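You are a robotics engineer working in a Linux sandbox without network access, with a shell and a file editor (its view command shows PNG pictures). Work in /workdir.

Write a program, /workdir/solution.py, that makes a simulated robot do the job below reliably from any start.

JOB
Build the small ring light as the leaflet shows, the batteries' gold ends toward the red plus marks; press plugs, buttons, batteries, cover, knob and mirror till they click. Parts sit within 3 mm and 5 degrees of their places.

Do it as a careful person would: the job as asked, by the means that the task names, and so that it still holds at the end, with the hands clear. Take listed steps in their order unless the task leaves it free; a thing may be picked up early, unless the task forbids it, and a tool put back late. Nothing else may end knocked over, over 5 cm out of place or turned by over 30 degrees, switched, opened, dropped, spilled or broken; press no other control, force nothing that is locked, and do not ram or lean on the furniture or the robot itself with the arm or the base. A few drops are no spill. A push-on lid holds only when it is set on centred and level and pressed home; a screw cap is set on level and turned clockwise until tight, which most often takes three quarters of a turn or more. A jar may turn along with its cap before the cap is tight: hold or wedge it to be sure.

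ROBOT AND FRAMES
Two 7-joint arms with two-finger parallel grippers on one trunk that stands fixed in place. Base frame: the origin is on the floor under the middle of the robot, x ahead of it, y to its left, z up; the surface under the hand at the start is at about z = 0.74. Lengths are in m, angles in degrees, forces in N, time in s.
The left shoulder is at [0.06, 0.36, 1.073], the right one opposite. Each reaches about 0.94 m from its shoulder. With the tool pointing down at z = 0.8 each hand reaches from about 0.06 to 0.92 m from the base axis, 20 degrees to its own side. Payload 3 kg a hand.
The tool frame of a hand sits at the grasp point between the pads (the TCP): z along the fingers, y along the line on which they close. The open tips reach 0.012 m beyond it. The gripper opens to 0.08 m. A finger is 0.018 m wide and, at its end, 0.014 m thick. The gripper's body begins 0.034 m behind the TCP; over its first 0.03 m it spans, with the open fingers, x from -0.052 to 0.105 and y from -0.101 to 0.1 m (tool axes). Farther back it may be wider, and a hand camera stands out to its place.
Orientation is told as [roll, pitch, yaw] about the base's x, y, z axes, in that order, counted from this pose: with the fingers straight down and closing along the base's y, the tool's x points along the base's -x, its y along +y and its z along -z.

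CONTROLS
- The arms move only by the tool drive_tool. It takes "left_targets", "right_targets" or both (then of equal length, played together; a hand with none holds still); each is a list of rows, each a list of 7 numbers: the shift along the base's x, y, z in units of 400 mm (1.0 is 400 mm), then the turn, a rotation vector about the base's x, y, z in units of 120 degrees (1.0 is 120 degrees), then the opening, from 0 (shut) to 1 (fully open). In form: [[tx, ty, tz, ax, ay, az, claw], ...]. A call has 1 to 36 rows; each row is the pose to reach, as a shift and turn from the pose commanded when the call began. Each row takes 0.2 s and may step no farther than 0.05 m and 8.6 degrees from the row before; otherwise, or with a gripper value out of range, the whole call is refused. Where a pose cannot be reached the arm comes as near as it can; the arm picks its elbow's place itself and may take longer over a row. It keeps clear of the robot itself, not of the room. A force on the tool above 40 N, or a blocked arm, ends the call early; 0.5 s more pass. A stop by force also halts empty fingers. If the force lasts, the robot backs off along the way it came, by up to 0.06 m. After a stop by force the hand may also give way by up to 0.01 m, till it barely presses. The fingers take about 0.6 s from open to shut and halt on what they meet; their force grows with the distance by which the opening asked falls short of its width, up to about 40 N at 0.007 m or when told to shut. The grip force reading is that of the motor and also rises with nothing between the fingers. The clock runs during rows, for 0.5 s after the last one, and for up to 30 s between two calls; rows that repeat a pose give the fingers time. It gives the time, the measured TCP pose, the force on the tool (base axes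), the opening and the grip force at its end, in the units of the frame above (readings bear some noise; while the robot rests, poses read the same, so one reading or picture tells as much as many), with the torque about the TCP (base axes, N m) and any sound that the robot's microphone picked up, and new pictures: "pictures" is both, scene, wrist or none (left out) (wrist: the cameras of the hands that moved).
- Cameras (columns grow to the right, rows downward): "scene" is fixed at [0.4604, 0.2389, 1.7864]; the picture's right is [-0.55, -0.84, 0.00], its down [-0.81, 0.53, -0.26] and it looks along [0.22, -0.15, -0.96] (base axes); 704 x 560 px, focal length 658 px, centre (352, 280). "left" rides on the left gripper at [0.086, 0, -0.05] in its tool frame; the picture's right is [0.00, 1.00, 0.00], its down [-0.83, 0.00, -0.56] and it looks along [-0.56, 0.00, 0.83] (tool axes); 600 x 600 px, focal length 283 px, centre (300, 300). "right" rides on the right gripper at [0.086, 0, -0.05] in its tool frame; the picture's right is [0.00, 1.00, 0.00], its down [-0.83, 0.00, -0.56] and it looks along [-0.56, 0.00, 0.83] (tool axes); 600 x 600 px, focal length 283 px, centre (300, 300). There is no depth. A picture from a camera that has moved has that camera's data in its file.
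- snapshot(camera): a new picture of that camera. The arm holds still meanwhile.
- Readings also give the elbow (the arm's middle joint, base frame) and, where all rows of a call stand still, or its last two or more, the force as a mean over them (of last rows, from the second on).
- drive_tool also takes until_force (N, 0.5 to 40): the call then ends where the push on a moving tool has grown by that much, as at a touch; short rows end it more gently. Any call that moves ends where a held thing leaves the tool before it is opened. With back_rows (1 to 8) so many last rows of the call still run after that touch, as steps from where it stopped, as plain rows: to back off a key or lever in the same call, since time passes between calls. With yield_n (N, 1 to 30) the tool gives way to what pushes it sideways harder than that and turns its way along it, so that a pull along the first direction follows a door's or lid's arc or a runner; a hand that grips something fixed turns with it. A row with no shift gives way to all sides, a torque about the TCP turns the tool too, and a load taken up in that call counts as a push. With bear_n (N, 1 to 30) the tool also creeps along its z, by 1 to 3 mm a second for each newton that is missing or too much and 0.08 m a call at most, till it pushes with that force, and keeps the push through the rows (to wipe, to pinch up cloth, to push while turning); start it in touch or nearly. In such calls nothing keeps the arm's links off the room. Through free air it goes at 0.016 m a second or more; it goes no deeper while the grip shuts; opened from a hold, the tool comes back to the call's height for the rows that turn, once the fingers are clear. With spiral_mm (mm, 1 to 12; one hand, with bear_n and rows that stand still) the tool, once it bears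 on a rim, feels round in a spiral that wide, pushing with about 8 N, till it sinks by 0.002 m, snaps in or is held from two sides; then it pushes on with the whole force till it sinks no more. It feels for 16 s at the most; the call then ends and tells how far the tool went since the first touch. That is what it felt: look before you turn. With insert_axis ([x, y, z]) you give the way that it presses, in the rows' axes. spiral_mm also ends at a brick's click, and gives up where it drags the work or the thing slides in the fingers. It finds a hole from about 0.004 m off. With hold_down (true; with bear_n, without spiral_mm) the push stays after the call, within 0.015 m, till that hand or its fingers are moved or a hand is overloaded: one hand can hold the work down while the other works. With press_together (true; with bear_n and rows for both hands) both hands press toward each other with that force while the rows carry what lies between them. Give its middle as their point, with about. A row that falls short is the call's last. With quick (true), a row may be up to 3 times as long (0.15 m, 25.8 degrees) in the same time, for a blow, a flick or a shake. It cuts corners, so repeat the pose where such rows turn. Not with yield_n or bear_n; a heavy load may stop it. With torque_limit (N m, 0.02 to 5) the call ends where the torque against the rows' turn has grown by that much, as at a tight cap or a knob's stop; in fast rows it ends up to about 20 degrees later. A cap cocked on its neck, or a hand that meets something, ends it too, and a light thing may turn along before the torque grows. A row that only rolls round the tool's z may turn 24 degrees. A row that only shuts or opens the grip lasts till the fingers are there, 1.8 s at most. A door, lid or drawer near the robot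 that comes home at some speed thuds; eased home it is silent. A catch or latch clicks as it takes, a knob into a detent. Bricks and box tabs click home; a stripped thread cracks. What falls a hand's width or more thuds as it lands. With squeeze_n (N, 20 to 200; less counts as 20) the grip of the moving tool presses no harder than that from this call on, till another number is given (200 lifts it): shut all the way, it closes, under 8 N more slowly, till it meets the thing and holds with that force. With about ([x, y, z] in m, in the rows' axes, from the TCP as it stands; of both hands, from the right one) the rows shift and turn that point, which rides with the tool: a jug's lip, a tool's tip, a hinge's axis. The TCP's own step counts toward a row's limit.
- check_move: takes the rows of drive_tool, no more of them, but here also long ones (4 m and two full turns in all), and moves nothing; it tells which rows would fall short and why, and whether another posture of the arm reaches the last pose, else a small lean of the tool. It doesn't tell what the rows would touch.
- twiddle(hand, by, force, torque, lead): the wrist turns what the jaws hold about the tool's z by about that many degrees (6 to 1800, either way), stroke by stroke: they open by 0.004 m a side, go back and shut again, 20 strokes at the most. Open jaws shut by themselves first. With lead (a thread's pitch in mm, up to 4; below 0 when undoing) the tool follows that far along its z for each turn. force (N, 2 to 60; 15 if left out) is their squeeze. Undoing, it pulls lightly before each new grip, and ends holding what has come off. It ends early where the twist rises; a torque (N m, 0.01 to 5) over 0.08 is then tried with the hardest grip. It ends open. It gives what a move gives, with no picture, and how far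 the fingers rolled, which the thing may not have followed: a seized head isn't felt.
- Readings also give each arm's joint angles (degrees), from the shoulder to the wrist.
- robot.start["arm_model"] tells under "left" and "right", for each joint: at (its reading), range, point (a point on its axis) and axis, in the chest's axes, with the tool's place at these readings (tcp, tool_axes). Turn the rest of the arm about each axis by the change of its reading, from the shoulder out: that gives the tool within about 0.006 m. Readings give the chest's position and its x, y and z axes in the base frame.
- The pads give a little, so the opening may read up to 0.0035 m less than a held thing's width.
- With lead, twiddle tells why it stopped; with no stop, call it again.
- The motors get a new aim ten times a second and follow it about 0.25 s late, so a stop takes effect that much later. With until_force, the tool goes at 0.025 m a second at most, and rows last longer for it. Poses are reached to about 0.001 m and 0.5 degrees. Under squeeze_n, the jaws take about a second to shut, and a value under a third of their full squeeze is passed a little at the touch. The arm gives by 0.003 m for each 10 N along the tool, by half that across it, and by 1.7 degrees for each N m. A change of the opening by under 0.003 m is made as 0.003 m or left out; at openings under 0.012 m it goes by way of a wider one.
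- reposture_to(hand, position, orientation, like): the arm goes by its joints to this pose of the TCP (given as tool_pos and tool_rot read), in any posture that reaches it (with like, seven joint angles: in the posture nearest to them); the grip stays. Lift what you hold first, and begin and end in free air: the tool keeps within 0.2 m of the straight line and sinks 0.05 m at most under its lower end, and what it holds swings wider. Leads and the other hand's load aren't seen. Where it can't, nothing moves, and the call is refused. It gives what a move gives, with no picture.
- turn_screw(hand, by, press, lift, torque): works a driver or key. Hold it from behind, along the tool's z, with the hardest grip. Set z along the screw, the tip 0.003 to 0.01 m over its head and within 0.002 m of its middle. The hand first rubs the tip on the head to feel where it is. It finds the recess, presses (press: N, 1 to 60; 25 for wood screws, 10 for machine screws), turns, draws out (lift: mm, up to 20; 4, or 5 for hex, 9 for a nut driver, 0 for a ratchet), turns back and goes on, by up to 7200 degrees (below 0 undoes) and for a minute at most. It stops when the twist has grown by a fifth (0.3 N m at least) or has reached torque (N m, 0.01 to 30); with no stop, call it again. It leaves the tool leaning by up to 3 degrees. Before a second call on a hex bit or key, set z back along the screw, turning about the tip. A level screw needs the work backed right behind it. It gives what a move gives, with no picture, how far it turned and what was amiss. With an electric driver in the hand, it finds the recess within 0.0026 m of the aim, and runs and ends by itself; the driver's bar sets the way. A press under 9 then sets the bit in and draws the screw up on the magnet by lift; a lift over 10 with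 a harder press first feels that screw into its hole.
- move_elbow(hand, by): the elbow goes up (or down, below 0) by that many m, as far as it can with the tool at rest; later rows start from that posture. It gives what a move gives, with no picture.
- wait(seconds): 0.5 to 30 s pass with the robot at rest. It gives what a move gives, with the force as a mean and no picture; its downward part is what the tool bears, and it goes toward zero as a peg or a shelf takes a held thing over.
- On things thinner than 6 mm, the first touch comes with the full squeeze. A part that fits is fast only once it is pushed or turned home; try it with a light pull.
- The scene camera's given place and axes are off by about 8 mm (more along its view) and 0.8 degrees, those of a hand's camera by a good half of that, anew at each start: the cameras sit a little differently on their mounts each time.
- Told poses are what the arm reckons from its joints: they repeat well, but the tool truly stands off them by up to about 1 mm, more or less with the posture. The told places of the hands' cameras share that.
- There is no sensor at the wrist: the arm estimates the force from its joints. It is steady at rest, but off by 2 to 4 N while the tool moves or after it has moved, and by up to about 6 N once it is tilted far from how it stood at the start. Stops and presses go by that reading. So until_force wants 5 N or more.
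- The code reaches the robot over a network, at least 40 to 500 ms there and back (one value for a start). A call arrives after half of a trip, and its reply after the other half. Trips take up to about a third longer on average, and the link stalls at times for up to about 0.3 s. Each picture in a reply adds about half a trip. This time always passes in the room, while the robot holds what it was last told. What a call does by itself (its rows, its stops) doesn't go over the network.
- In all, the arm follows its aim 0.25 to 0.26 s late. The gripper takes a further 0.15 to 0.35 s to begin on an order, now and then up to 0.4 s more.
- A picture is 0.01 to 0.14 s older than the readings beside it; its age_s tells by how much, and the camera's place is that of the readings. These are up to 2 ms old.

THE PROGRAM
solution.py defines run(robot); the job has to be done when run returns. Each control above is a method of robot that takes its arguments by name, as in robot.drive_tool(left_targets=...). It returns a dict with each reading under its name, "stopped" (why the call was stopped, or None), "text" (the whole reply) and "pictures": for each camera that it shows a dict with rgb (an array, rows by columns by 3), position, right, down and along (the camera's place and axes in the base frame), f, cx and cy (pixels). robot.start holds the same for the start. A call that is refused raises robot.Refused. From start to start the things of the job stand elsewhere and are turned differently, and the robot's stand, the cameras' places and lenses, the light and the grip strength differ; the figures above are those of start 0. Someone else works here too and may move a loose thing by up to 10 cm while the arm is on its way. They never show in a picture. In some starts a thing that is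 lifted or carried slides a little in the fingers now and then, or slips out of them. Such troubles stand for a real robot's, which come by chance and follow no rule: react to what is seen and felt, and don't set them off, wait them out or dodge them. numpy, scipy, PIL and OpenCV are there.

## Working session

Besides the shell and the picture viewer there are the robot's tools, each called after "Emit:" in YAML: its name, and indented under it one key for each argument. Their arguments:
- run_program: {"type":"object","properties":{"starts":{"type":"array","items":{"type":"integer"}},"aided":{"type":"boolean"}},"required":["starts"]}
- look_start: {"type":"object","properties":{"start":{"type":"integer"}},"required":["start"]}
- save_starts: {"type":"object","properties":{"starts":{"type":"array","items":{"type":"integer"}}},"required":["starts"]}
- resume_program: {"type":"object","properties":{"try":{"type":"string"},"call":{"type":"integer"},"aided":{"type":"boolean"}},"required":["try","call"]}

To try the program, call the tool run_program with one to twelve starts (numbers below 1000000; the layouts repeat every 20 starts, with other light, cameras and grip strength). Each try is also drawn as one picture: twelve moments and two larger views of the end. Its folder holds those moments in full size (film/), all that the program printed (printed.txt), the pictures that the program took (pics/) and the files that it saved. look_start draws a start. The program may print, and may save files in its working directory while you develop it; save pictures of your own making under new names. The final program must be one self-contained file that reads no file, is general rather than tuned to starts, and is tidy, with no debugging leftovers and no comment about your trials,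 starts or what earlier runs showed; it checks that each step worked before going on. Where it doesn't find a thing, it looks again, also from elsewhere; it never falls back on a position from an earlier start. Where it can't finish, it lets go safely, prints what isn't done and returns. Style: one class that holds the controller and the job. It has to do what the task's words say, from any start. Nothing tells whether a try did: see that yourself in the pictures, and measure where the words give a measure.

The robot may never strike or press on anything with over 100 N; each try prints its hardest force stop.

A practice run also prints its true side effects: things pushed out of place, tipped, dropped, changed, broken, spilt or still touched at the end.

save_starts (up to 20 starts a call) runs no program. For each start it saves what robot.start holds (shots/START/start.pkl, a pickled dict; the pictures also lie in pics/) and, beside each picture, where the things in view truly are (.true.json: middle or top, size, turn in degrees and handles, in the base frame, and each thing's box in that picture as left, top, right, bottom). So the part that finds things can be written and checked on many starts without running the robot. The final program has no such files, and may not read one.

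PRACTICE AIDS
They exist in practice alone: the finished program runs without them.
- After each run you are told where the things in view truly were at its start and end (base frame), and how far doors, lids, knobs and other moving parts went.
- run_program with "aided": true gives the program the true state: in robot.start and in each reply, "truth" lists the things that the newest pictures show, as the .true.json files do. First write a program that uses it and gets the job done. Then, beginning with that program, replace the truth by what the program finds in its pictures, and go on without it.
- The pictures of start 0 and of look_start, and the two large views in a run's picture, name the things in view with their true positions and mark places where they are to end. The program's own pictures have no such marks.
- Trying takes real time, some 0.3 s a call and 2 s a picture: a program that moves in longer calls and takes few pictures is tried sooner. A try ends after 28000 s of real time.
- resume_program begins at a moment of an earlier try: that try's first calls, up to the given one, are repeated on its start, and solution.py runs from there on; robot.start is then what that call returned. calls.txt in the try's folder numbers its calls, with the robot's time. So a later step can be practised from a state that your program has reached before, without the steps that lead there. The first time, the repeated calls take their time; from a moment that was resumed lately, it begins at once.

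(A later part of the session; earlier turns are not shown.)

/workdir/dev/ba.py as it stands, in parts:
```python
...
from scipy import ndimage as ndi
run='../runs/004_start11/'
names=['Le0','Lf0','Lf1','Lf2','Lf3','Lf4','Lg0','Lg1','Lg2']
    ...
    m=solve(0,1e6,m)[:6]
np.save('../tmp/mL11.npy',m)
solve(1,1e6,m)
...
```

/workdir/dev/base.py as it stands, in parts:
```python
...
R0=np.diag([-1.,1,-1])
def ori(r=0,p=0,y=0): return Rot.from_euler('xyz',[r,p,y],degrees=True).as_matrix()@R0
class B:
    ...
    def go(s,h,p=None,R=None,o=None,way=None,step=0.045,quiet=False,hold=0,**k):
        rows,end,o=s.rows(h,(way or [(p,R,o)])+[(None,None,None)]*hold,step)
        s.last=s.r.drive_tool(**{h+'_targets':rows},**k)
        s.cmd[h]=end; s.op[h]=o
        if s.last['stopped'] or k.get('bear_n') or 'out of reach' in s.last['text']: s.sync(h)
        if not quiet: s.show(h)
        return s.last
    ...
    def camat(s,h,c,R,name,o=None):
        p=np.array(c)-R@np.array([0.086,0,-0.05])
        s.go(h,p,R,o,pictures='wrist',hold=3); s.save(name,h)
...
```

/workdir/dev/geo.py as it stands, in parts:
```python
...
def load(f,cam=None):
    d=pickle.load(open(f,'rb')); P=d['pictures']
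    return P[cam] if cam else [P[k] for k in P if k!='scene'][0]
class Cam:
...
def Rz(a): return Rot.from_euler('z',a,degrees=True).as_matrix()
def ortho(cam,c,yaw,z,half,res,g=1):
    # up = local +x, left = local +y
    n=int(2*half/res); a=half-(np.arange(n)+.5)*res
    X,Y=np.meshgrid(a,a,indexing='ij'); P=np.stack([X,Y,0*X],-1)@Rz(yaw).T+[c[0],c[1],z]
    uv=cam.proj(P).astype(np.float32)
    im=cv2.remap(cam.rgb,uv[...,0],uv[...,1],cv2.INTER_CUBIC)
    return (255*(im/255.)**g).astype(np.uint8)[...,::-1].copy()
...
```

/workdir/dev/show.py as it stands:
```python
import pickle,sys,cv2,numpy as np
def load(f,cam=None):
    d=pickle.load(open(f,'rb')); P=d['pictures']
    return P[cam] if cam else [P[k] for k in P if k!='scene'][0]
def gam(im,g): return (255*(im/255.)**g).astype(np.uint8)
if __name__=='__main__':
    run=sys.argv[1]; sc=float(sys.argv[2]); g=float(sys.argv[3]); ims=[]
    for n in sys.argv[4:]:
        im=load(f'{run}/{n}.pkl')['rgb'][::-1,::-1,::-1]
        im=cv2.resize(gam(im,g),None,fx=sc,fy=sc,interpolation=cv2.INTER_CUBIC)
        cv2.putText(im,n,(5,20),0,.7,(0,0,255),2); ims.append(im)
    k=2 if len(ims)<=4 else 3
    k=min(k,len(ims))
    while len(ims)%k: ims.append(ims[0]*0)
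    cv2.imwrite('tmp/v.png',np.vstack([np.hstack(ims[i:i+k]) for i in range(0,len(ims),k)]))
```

```bash
cd /workdir/dev; cat > o1.py <<'E'
from geo import *
run='../runs/004_start11/'; m=np.load('../tmp/mL11.npy')
def grid(im,half,res,ox=0,oy=0,st=0.01):
    n=im.shape[0]
    for v in np.arange(-0.3,0.3,st):
        r=int(round((half-(v-ox))/res)); c=int(round((half-(v-oy))/res))
        if 0<=r<n: im[r,::4]=(255,255,0); cv2.putText(im,f'{v*1e3:.0f}',(2,r-2),0,.4,(255,0,0),1)
        if 0<=c<n: im[::4,c]=(255,255,0); cv2.putText(im,f'{v*1e3:.0f}',(c+2,12),0,.4,(255,0,0),1)
    return im
if __name__=='__main__':
    C=np.array([0.5706,-0.0101,0]); ims=[]
    for n,ox,z,half in [('Ld2',0,0.752,0.09),('Ld0',-0.115,0.763,0.045),('Lc2',-0.135,0.743,0.045),('Lc4',-0.115,0.763,0.045)]:
        c=Cam(load(run+n+'.pkl'),m); res=half/450
        ims.append(grid(ortho(c,C+Rz(11)@[ox,0,0],11,z,half,res,0.45),half,res,ox))
    cv2.imwrite('../tmp/v.png',np.vstack([np.hstack(ims[:2]),np.hstack(ims[2:])]))
E
python3 o1.py
```

```text
(no output)
```

View /workdir/tmp/v.png

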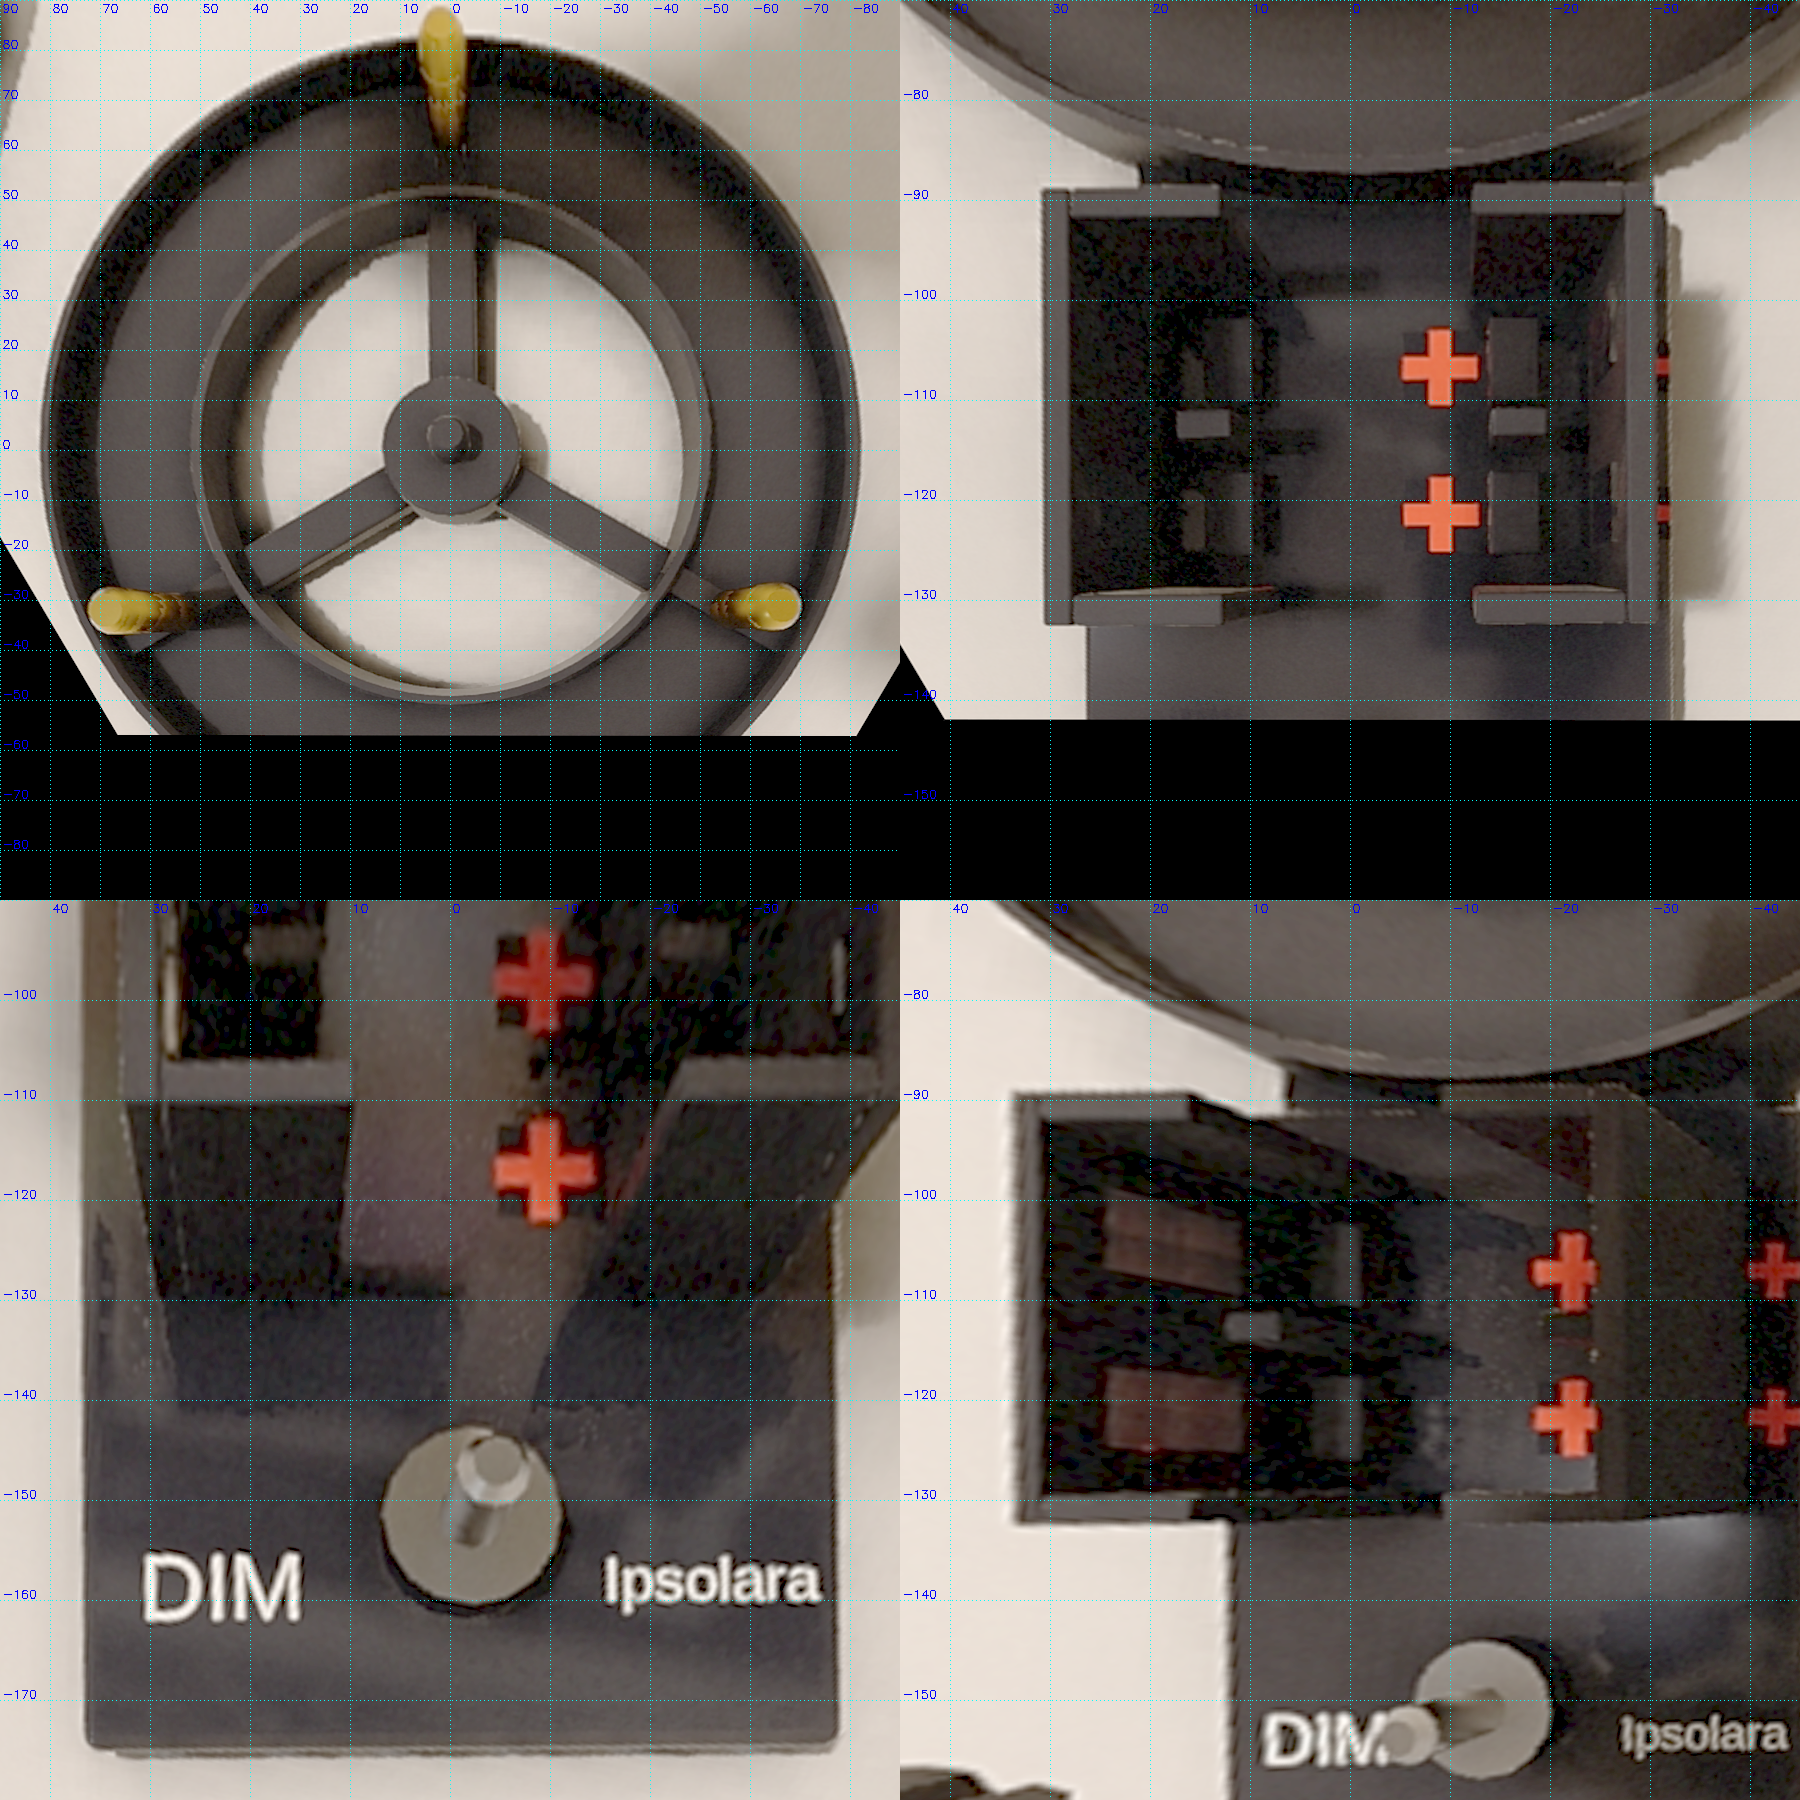

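```bash
cd /workdir; cat > dev/e3.py <<'E'
def run(robot):
    b=B(robot)
    b.go('right',[0.50,-0.25,0.95],ori(0,0,90))
    b.go('left',[0.50,0.05,0.95],ori(0,0,0),hold=2)
    # right camera looks toward +y at the left fingers
    def peek(name,c,R):
        b.camat('right',c,R,name)
    peek('f0',[0.50,-0.16,0.93],ori(0,0,90))
    b.go('left',None,ori(0,0,-90),hold=2)
    peek('f1',[0.50,-0.16,0.93],ori(0,0,90))
    peek('f2',[0.50,-0.10,0.90],ori(0,0,90)@Rot.from_euler('y',-40,degrees=True).as_matrix())
    b.go('left',None,ori(0,0,-30),hold=2)
    peek('f3',[0.50,-0.10,0.90],ori(0,0,90)@Rot.from_euler('y',-40,degrees=True).as_matrix())
    b.go('left',None,ori(0,0,-90),0.1,hold=2)
    peek('f4',[0.50,-0.10,0.90],ori(0,0,90)@Rot.from_euler('y',-40,degrees=True).as_matrix())
E
cat > tmp/c.py <<'E'
import sys; sys.path.insert(0,'dev')
from geo import *
ims=[]
for n in ['Lg4','Lo1','Lo2','Lo3']:
    im=load(f'runs/004_start11/{n}.pkl')['rgb'][380:540,100:500,::-1]
    ims.append(cv2.resize((255*(im/255.)**.55).astype(np.uint8),None,fx=2.5,fy=2.5,interpolation=cv2.INTER_CUBIC))
cv2.imwrite('tmp/v.png',np.vstack([np.hstack(ims[:2]),np.hstack(ims[2:])]))
E
python3 tmp/c.py
```

```text
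(no output)
```

View /workdir/tmp/v.png

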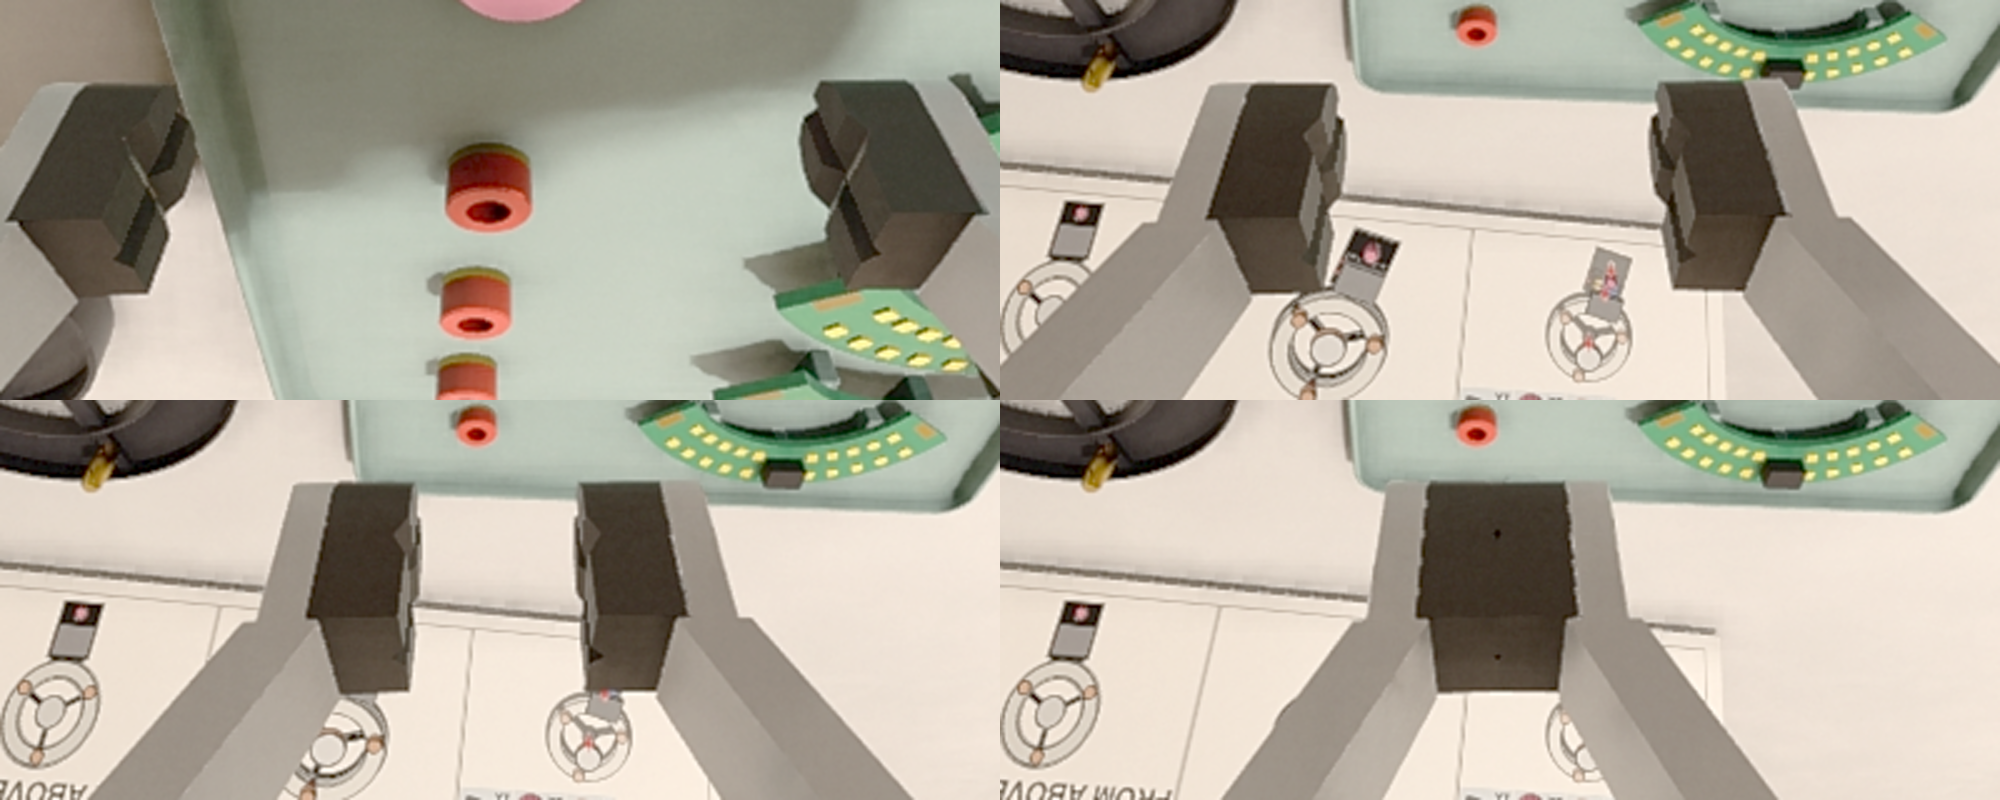

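```bash
cd /workdir; cat > dev/e3.py <<'E'
def run(robot):
    b=B(robot)
    b.go('right',[0.45,-0.28,0.90],ori(0,0,90))
    b.go('left',[0.45,0.05,0.93],ori(0,0,0),hold=2)
    def peek(name,c,R):
        b.camat('right',c,R,name)
    peek('f0',[0.45,-0.22,0.95],ori(30,0,0)@R0@ori(0,0,90))
    b.go('left',None,ori(0,0,-90),hold=2)
    peek('f1',[0.45,-0.20,0.94],ori(30,0,0)@R0@ori(0,0,90))
    peek('f2',[0.45,-0.13,0.88],ori(70,0,0)@R0@ori(0,0,90))
    b.go('left',None,ori(0,0,-60),hold=2)
    peek('f3',[0.45,-0.13,0.88],ori(70,0,0)@R0@ori(0,0,90))
    b.go('left',None,ori(0,0,-90),0.1,hold=2)
    peek('f4',[0.45,-0.13,0.88],ori(70,0,0)@R0@ori(0,0,90))
E
cat dev/base.py dev/e3.py > solution.py
```

```text
(no output)
```

Emit:
run_program:
  starts: [11]
  aided: true

```text
start 11: the program ran to its end; ended at 21 s after 10 calls; force stops 0; side effects: none; picture: runs/005_start11/film.png
truly, at the start (base frame, m): ring light housing middle [0.525, -0.019, 0.753], turned -79.0 degrees; curved lamp board middle [0.628, 0.29, 0.757], turned -94.0 degrees; curved diffuser middle [0.637, -0.348, 0.75], turned -93.0 degrees; curved lamp board middle [0.57, 0.295, 0.757], turned -94.0 degrees; curved diffuser middle [0.579, -0.345, 0.75], turned -93.0 degrees; curved lamp board middle [0.512, 0.299, 0.757], turned -94.0 degrees; curved diffuser middle [0.521, -0.342, 0.75], turned -93.0 degrees; link plug middle [0.62, 0.161, 0.748], turned -94.0 degrees; lock button middle [0.645, -0.219, 0.749], turned -93.0 degrees; link plug middle [0.568, 0.164, 0.748], turned -94.0 degrees; lock button middle [0.59, -0.216, 0.749], turned -93.0 degrees; link plug middle [0.517, 0.168, 0.748], turned -94.0 degrees; lock button middle [0.535, -0.213, 0.749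], turned -93.0 degrees; blue battery middle [0.438, 0.337, 0.755], turned -94.0 degrees; blue battery middle [0.432, 0.252, 0.755], turned -94.0 degrees; battery cover middle [0.452, -0.372, 0.749], turned -93.0 degrees
truly, at the end (base frame, m): ring light housing middle [0.525, -0.019, 0.753], turned -79.0 degrees; curved lamp board middle [0.628, 0.29, 0.757], turned -94.0 degrees; curved lamp board middle [0.57, 0.295, 0.757], turned -94.0 degrees; curved lamp board middle [0.512, 0.299, 0.757], turned -94.0 degrees; link plug middle [0.62, 0.161, 0.748], turned -94.0 degrees; lock button middle [0.645, -0.219, 0.749], turned -93.0 degrees; link plug middle [0.568, 0.164, 0.748], turned -94.0 degrees; lock button middle [0.59, -0.216, 0.749], turned -93.0 degrees; link plug middle [0.517, 0.168, 0.748], turned -94.0 degrees; blue battery middle [0.438, 0.337, 0.755], turned -94.0 degrees; blue battery middle [0.432, 0.252, 0.755], turned -94.0 degrees; dimmer knob middle [0.446, 0.173, 0.751], turned -94.0 degrees; left ring light part tray middle [0.532, 0.255, 0.746], turned -94.0 degrees; right ring light part tray middle [0.546, -0.302, 0.746], turned -93.0 degrees; leaflet middle [0.865, 0.071, 0.873], turned -101.0 degrees
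3.0 right [0.4495, -0.2797, 0.9003] [-0.1, -0.1, 90.1] F [0.4, -0.6, 0.5] T [-0.19, -0.1, 0.05] gap 0.08 0.1 stop None {}
4.9 left [0.4498, 0.0501, 0.9298] [0.0, 0.0, 0.1] F [-0.7, 0.0, 0.6] T [-0.12, -0.1, 0.02] gap 0.08 0.1 stop None {}
6.9 right [0.4499, -0.1202, 0.9499] [0.0, -29.9, 89.8] F [-0.3, -1.2, -0.8] T [0.04, -0.11, -0.06] gap 0.08 0.1 stop None {}
10.5 left [0.45, 0.0501, 0.9299] [-0.2, 0.1, -90.0] F [-1.5, 1.5, 0.8] T [-0.29, -0.08, 0.01] gap 0.08 0.1 stop None {}
11.9 right [0.4499, -0.1013, 0.9392] [0.0, -29.8, 89.8] F [0.4, -0.9, -1.0] T [0.07, -0.08, 0.1] gap 0.08 0.3 stop None {}
14.4 right [0.45, -0.0537, 0.9434] [-0.6, -69.9, 90.3] F [-1.6, 0.0, -1.7] T [-0.04, -0.1, 0.04] gap 0.08 0.1 stop None {}
16.4 left [0.4501, 0.0502, 0.9299] [-0.2, 0.1, -59.9] F [-2.0, 0.8, 1.4] T [-0.14, -0.23, 0.03] gap 0.08 0.1 stop None {}
17.8 right [0.4499, -0.0537, 0.9434] [-0.6, -69.9, 90.3] F [-1.6, 0.0, -1.8] T [-0.04, -0.09, 0.04] gap 0.08 0.1 stop None {}
19.8 left [0.4503, 0.05, 0.9298] [-0.2, 0.1, -90.1] F [-1.4, 1.8, 1.3] T [-0.37, -0.18, 0.01] gap 0.0082 0.0 stop None {}
21.2 right [0.4499, -0.0537, 0.9434] [-0.6, -69.9, 90.3] F [-1.6, 0.0, -1.7] T [-0.05, -0.09, 0.04] gap 0.08 0.0 stop None {}
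```

```bash
cd /workdir; python3 dev/show.py runs/005_start11 1.1 0.6 f0 f1 f2 f3 f4
```

```text
(no output)
```

View /workdir/tmp/v.png

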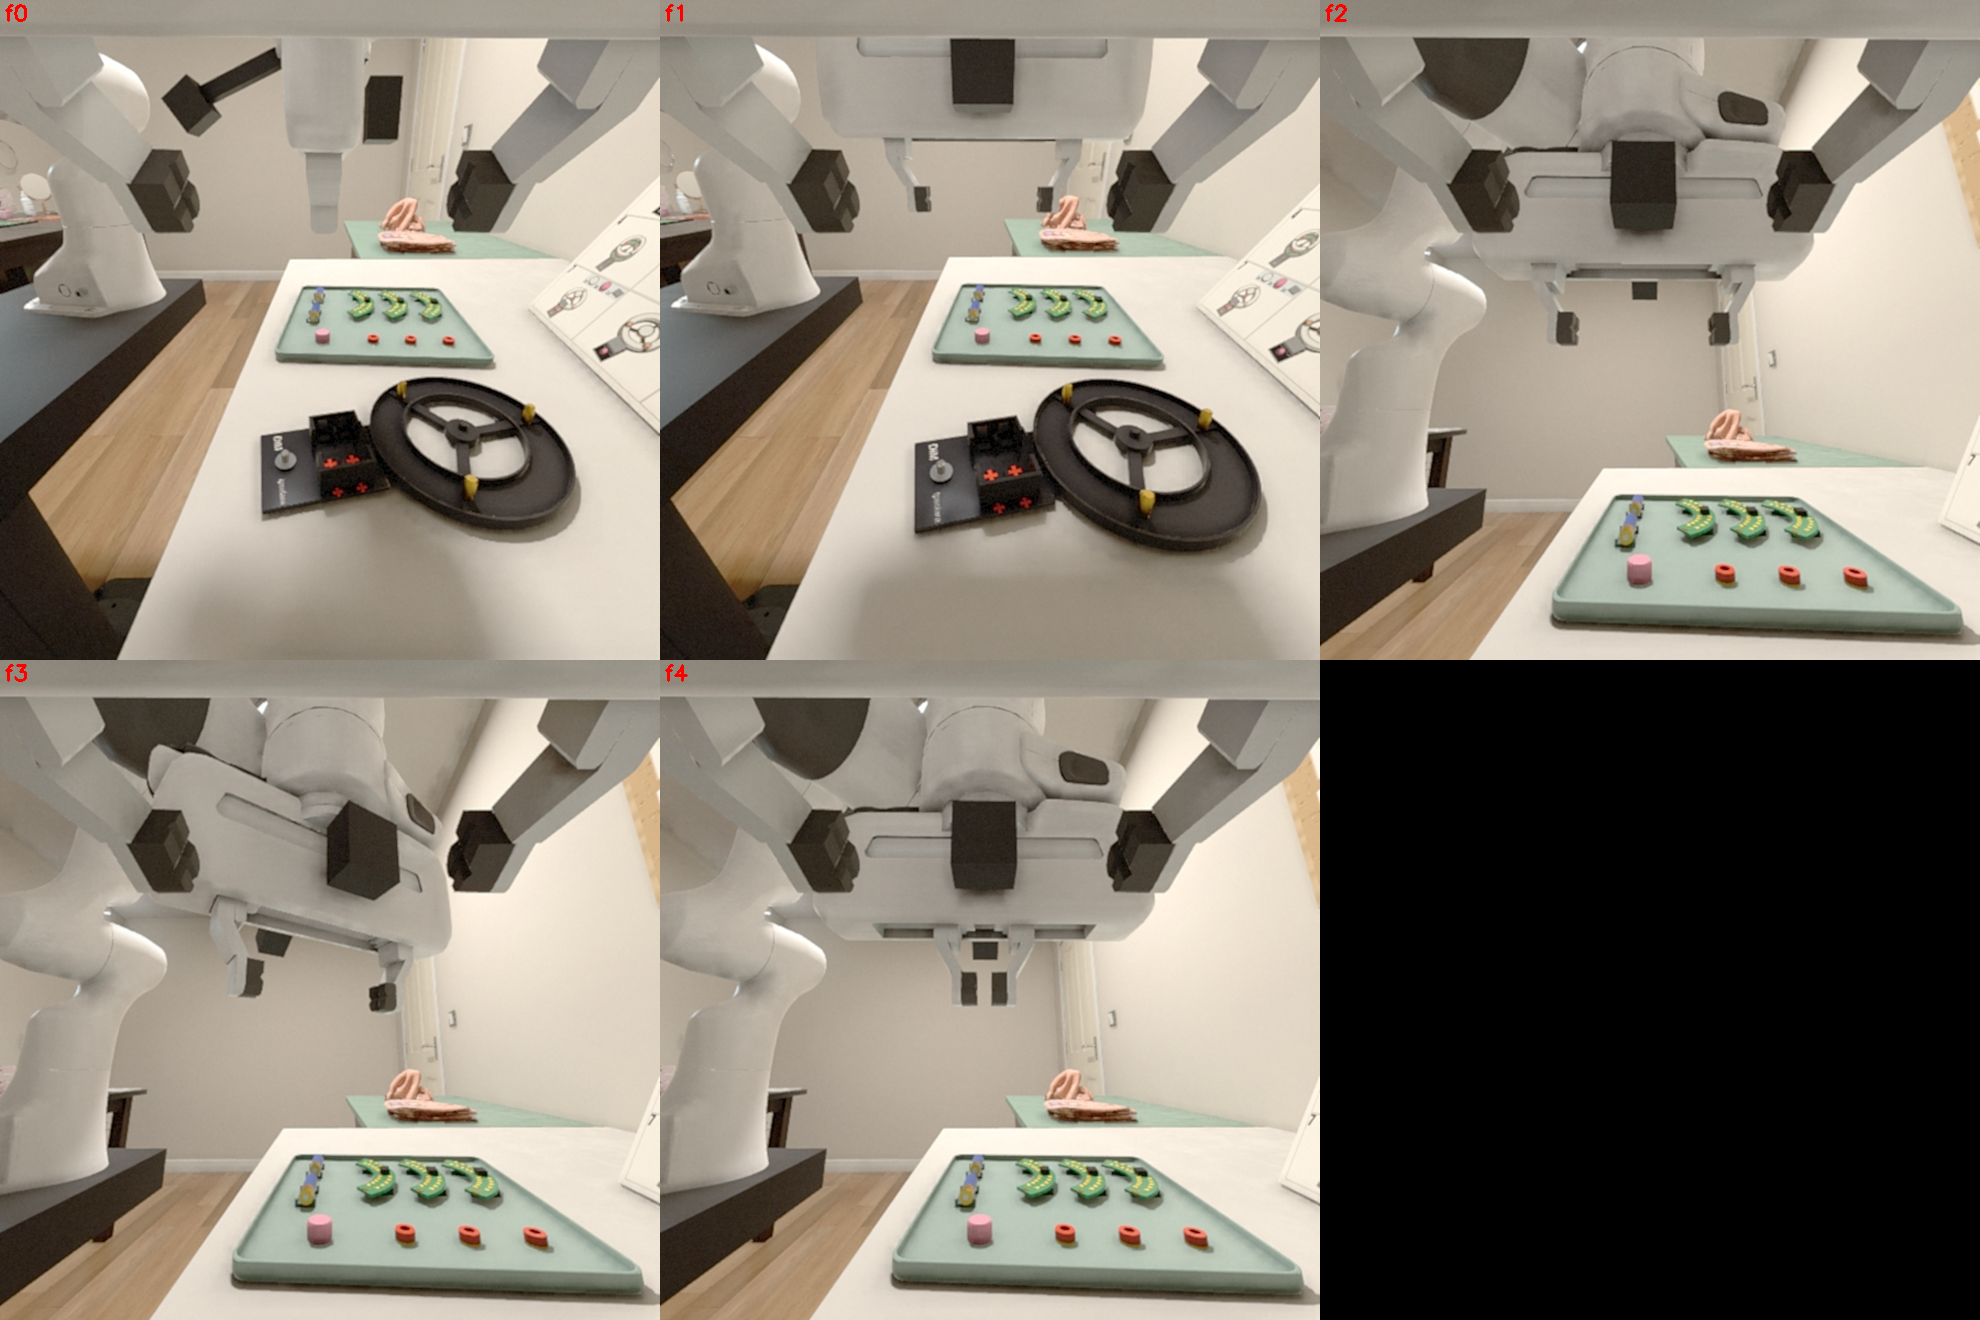

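```bash
cd /workdir/dev; cat > o2.py <<'E'
from o1 import *
ims=[]
for n,C,yaw,z,half,mm in [('Lg1',[0.512,0.299,0],-4,0.755,0.07,m),('Lg0',[0.512,0.299,0],-4,0.755,0.07,m),('Lg2',[0.432,0.252,0],-4,0.755,0.035,m),('Lg3',[0.517,0.168,0],-4,0.753,0.02,m)]:
    c=Cam(load(run+n+'.pkl'),mm); res=half/400
    ims.append(grid(ortho(c,C,yaw,z,half,res,0.8),half,res,0,0,0.01 if half>.03 else .005))
cv2.imwrite('../tmp/v.png',np.vstack([np.hstack(ims[:2]),np.hstack(ims[2:])]))
E
python3 o2.py
```

```text
(no output)
```

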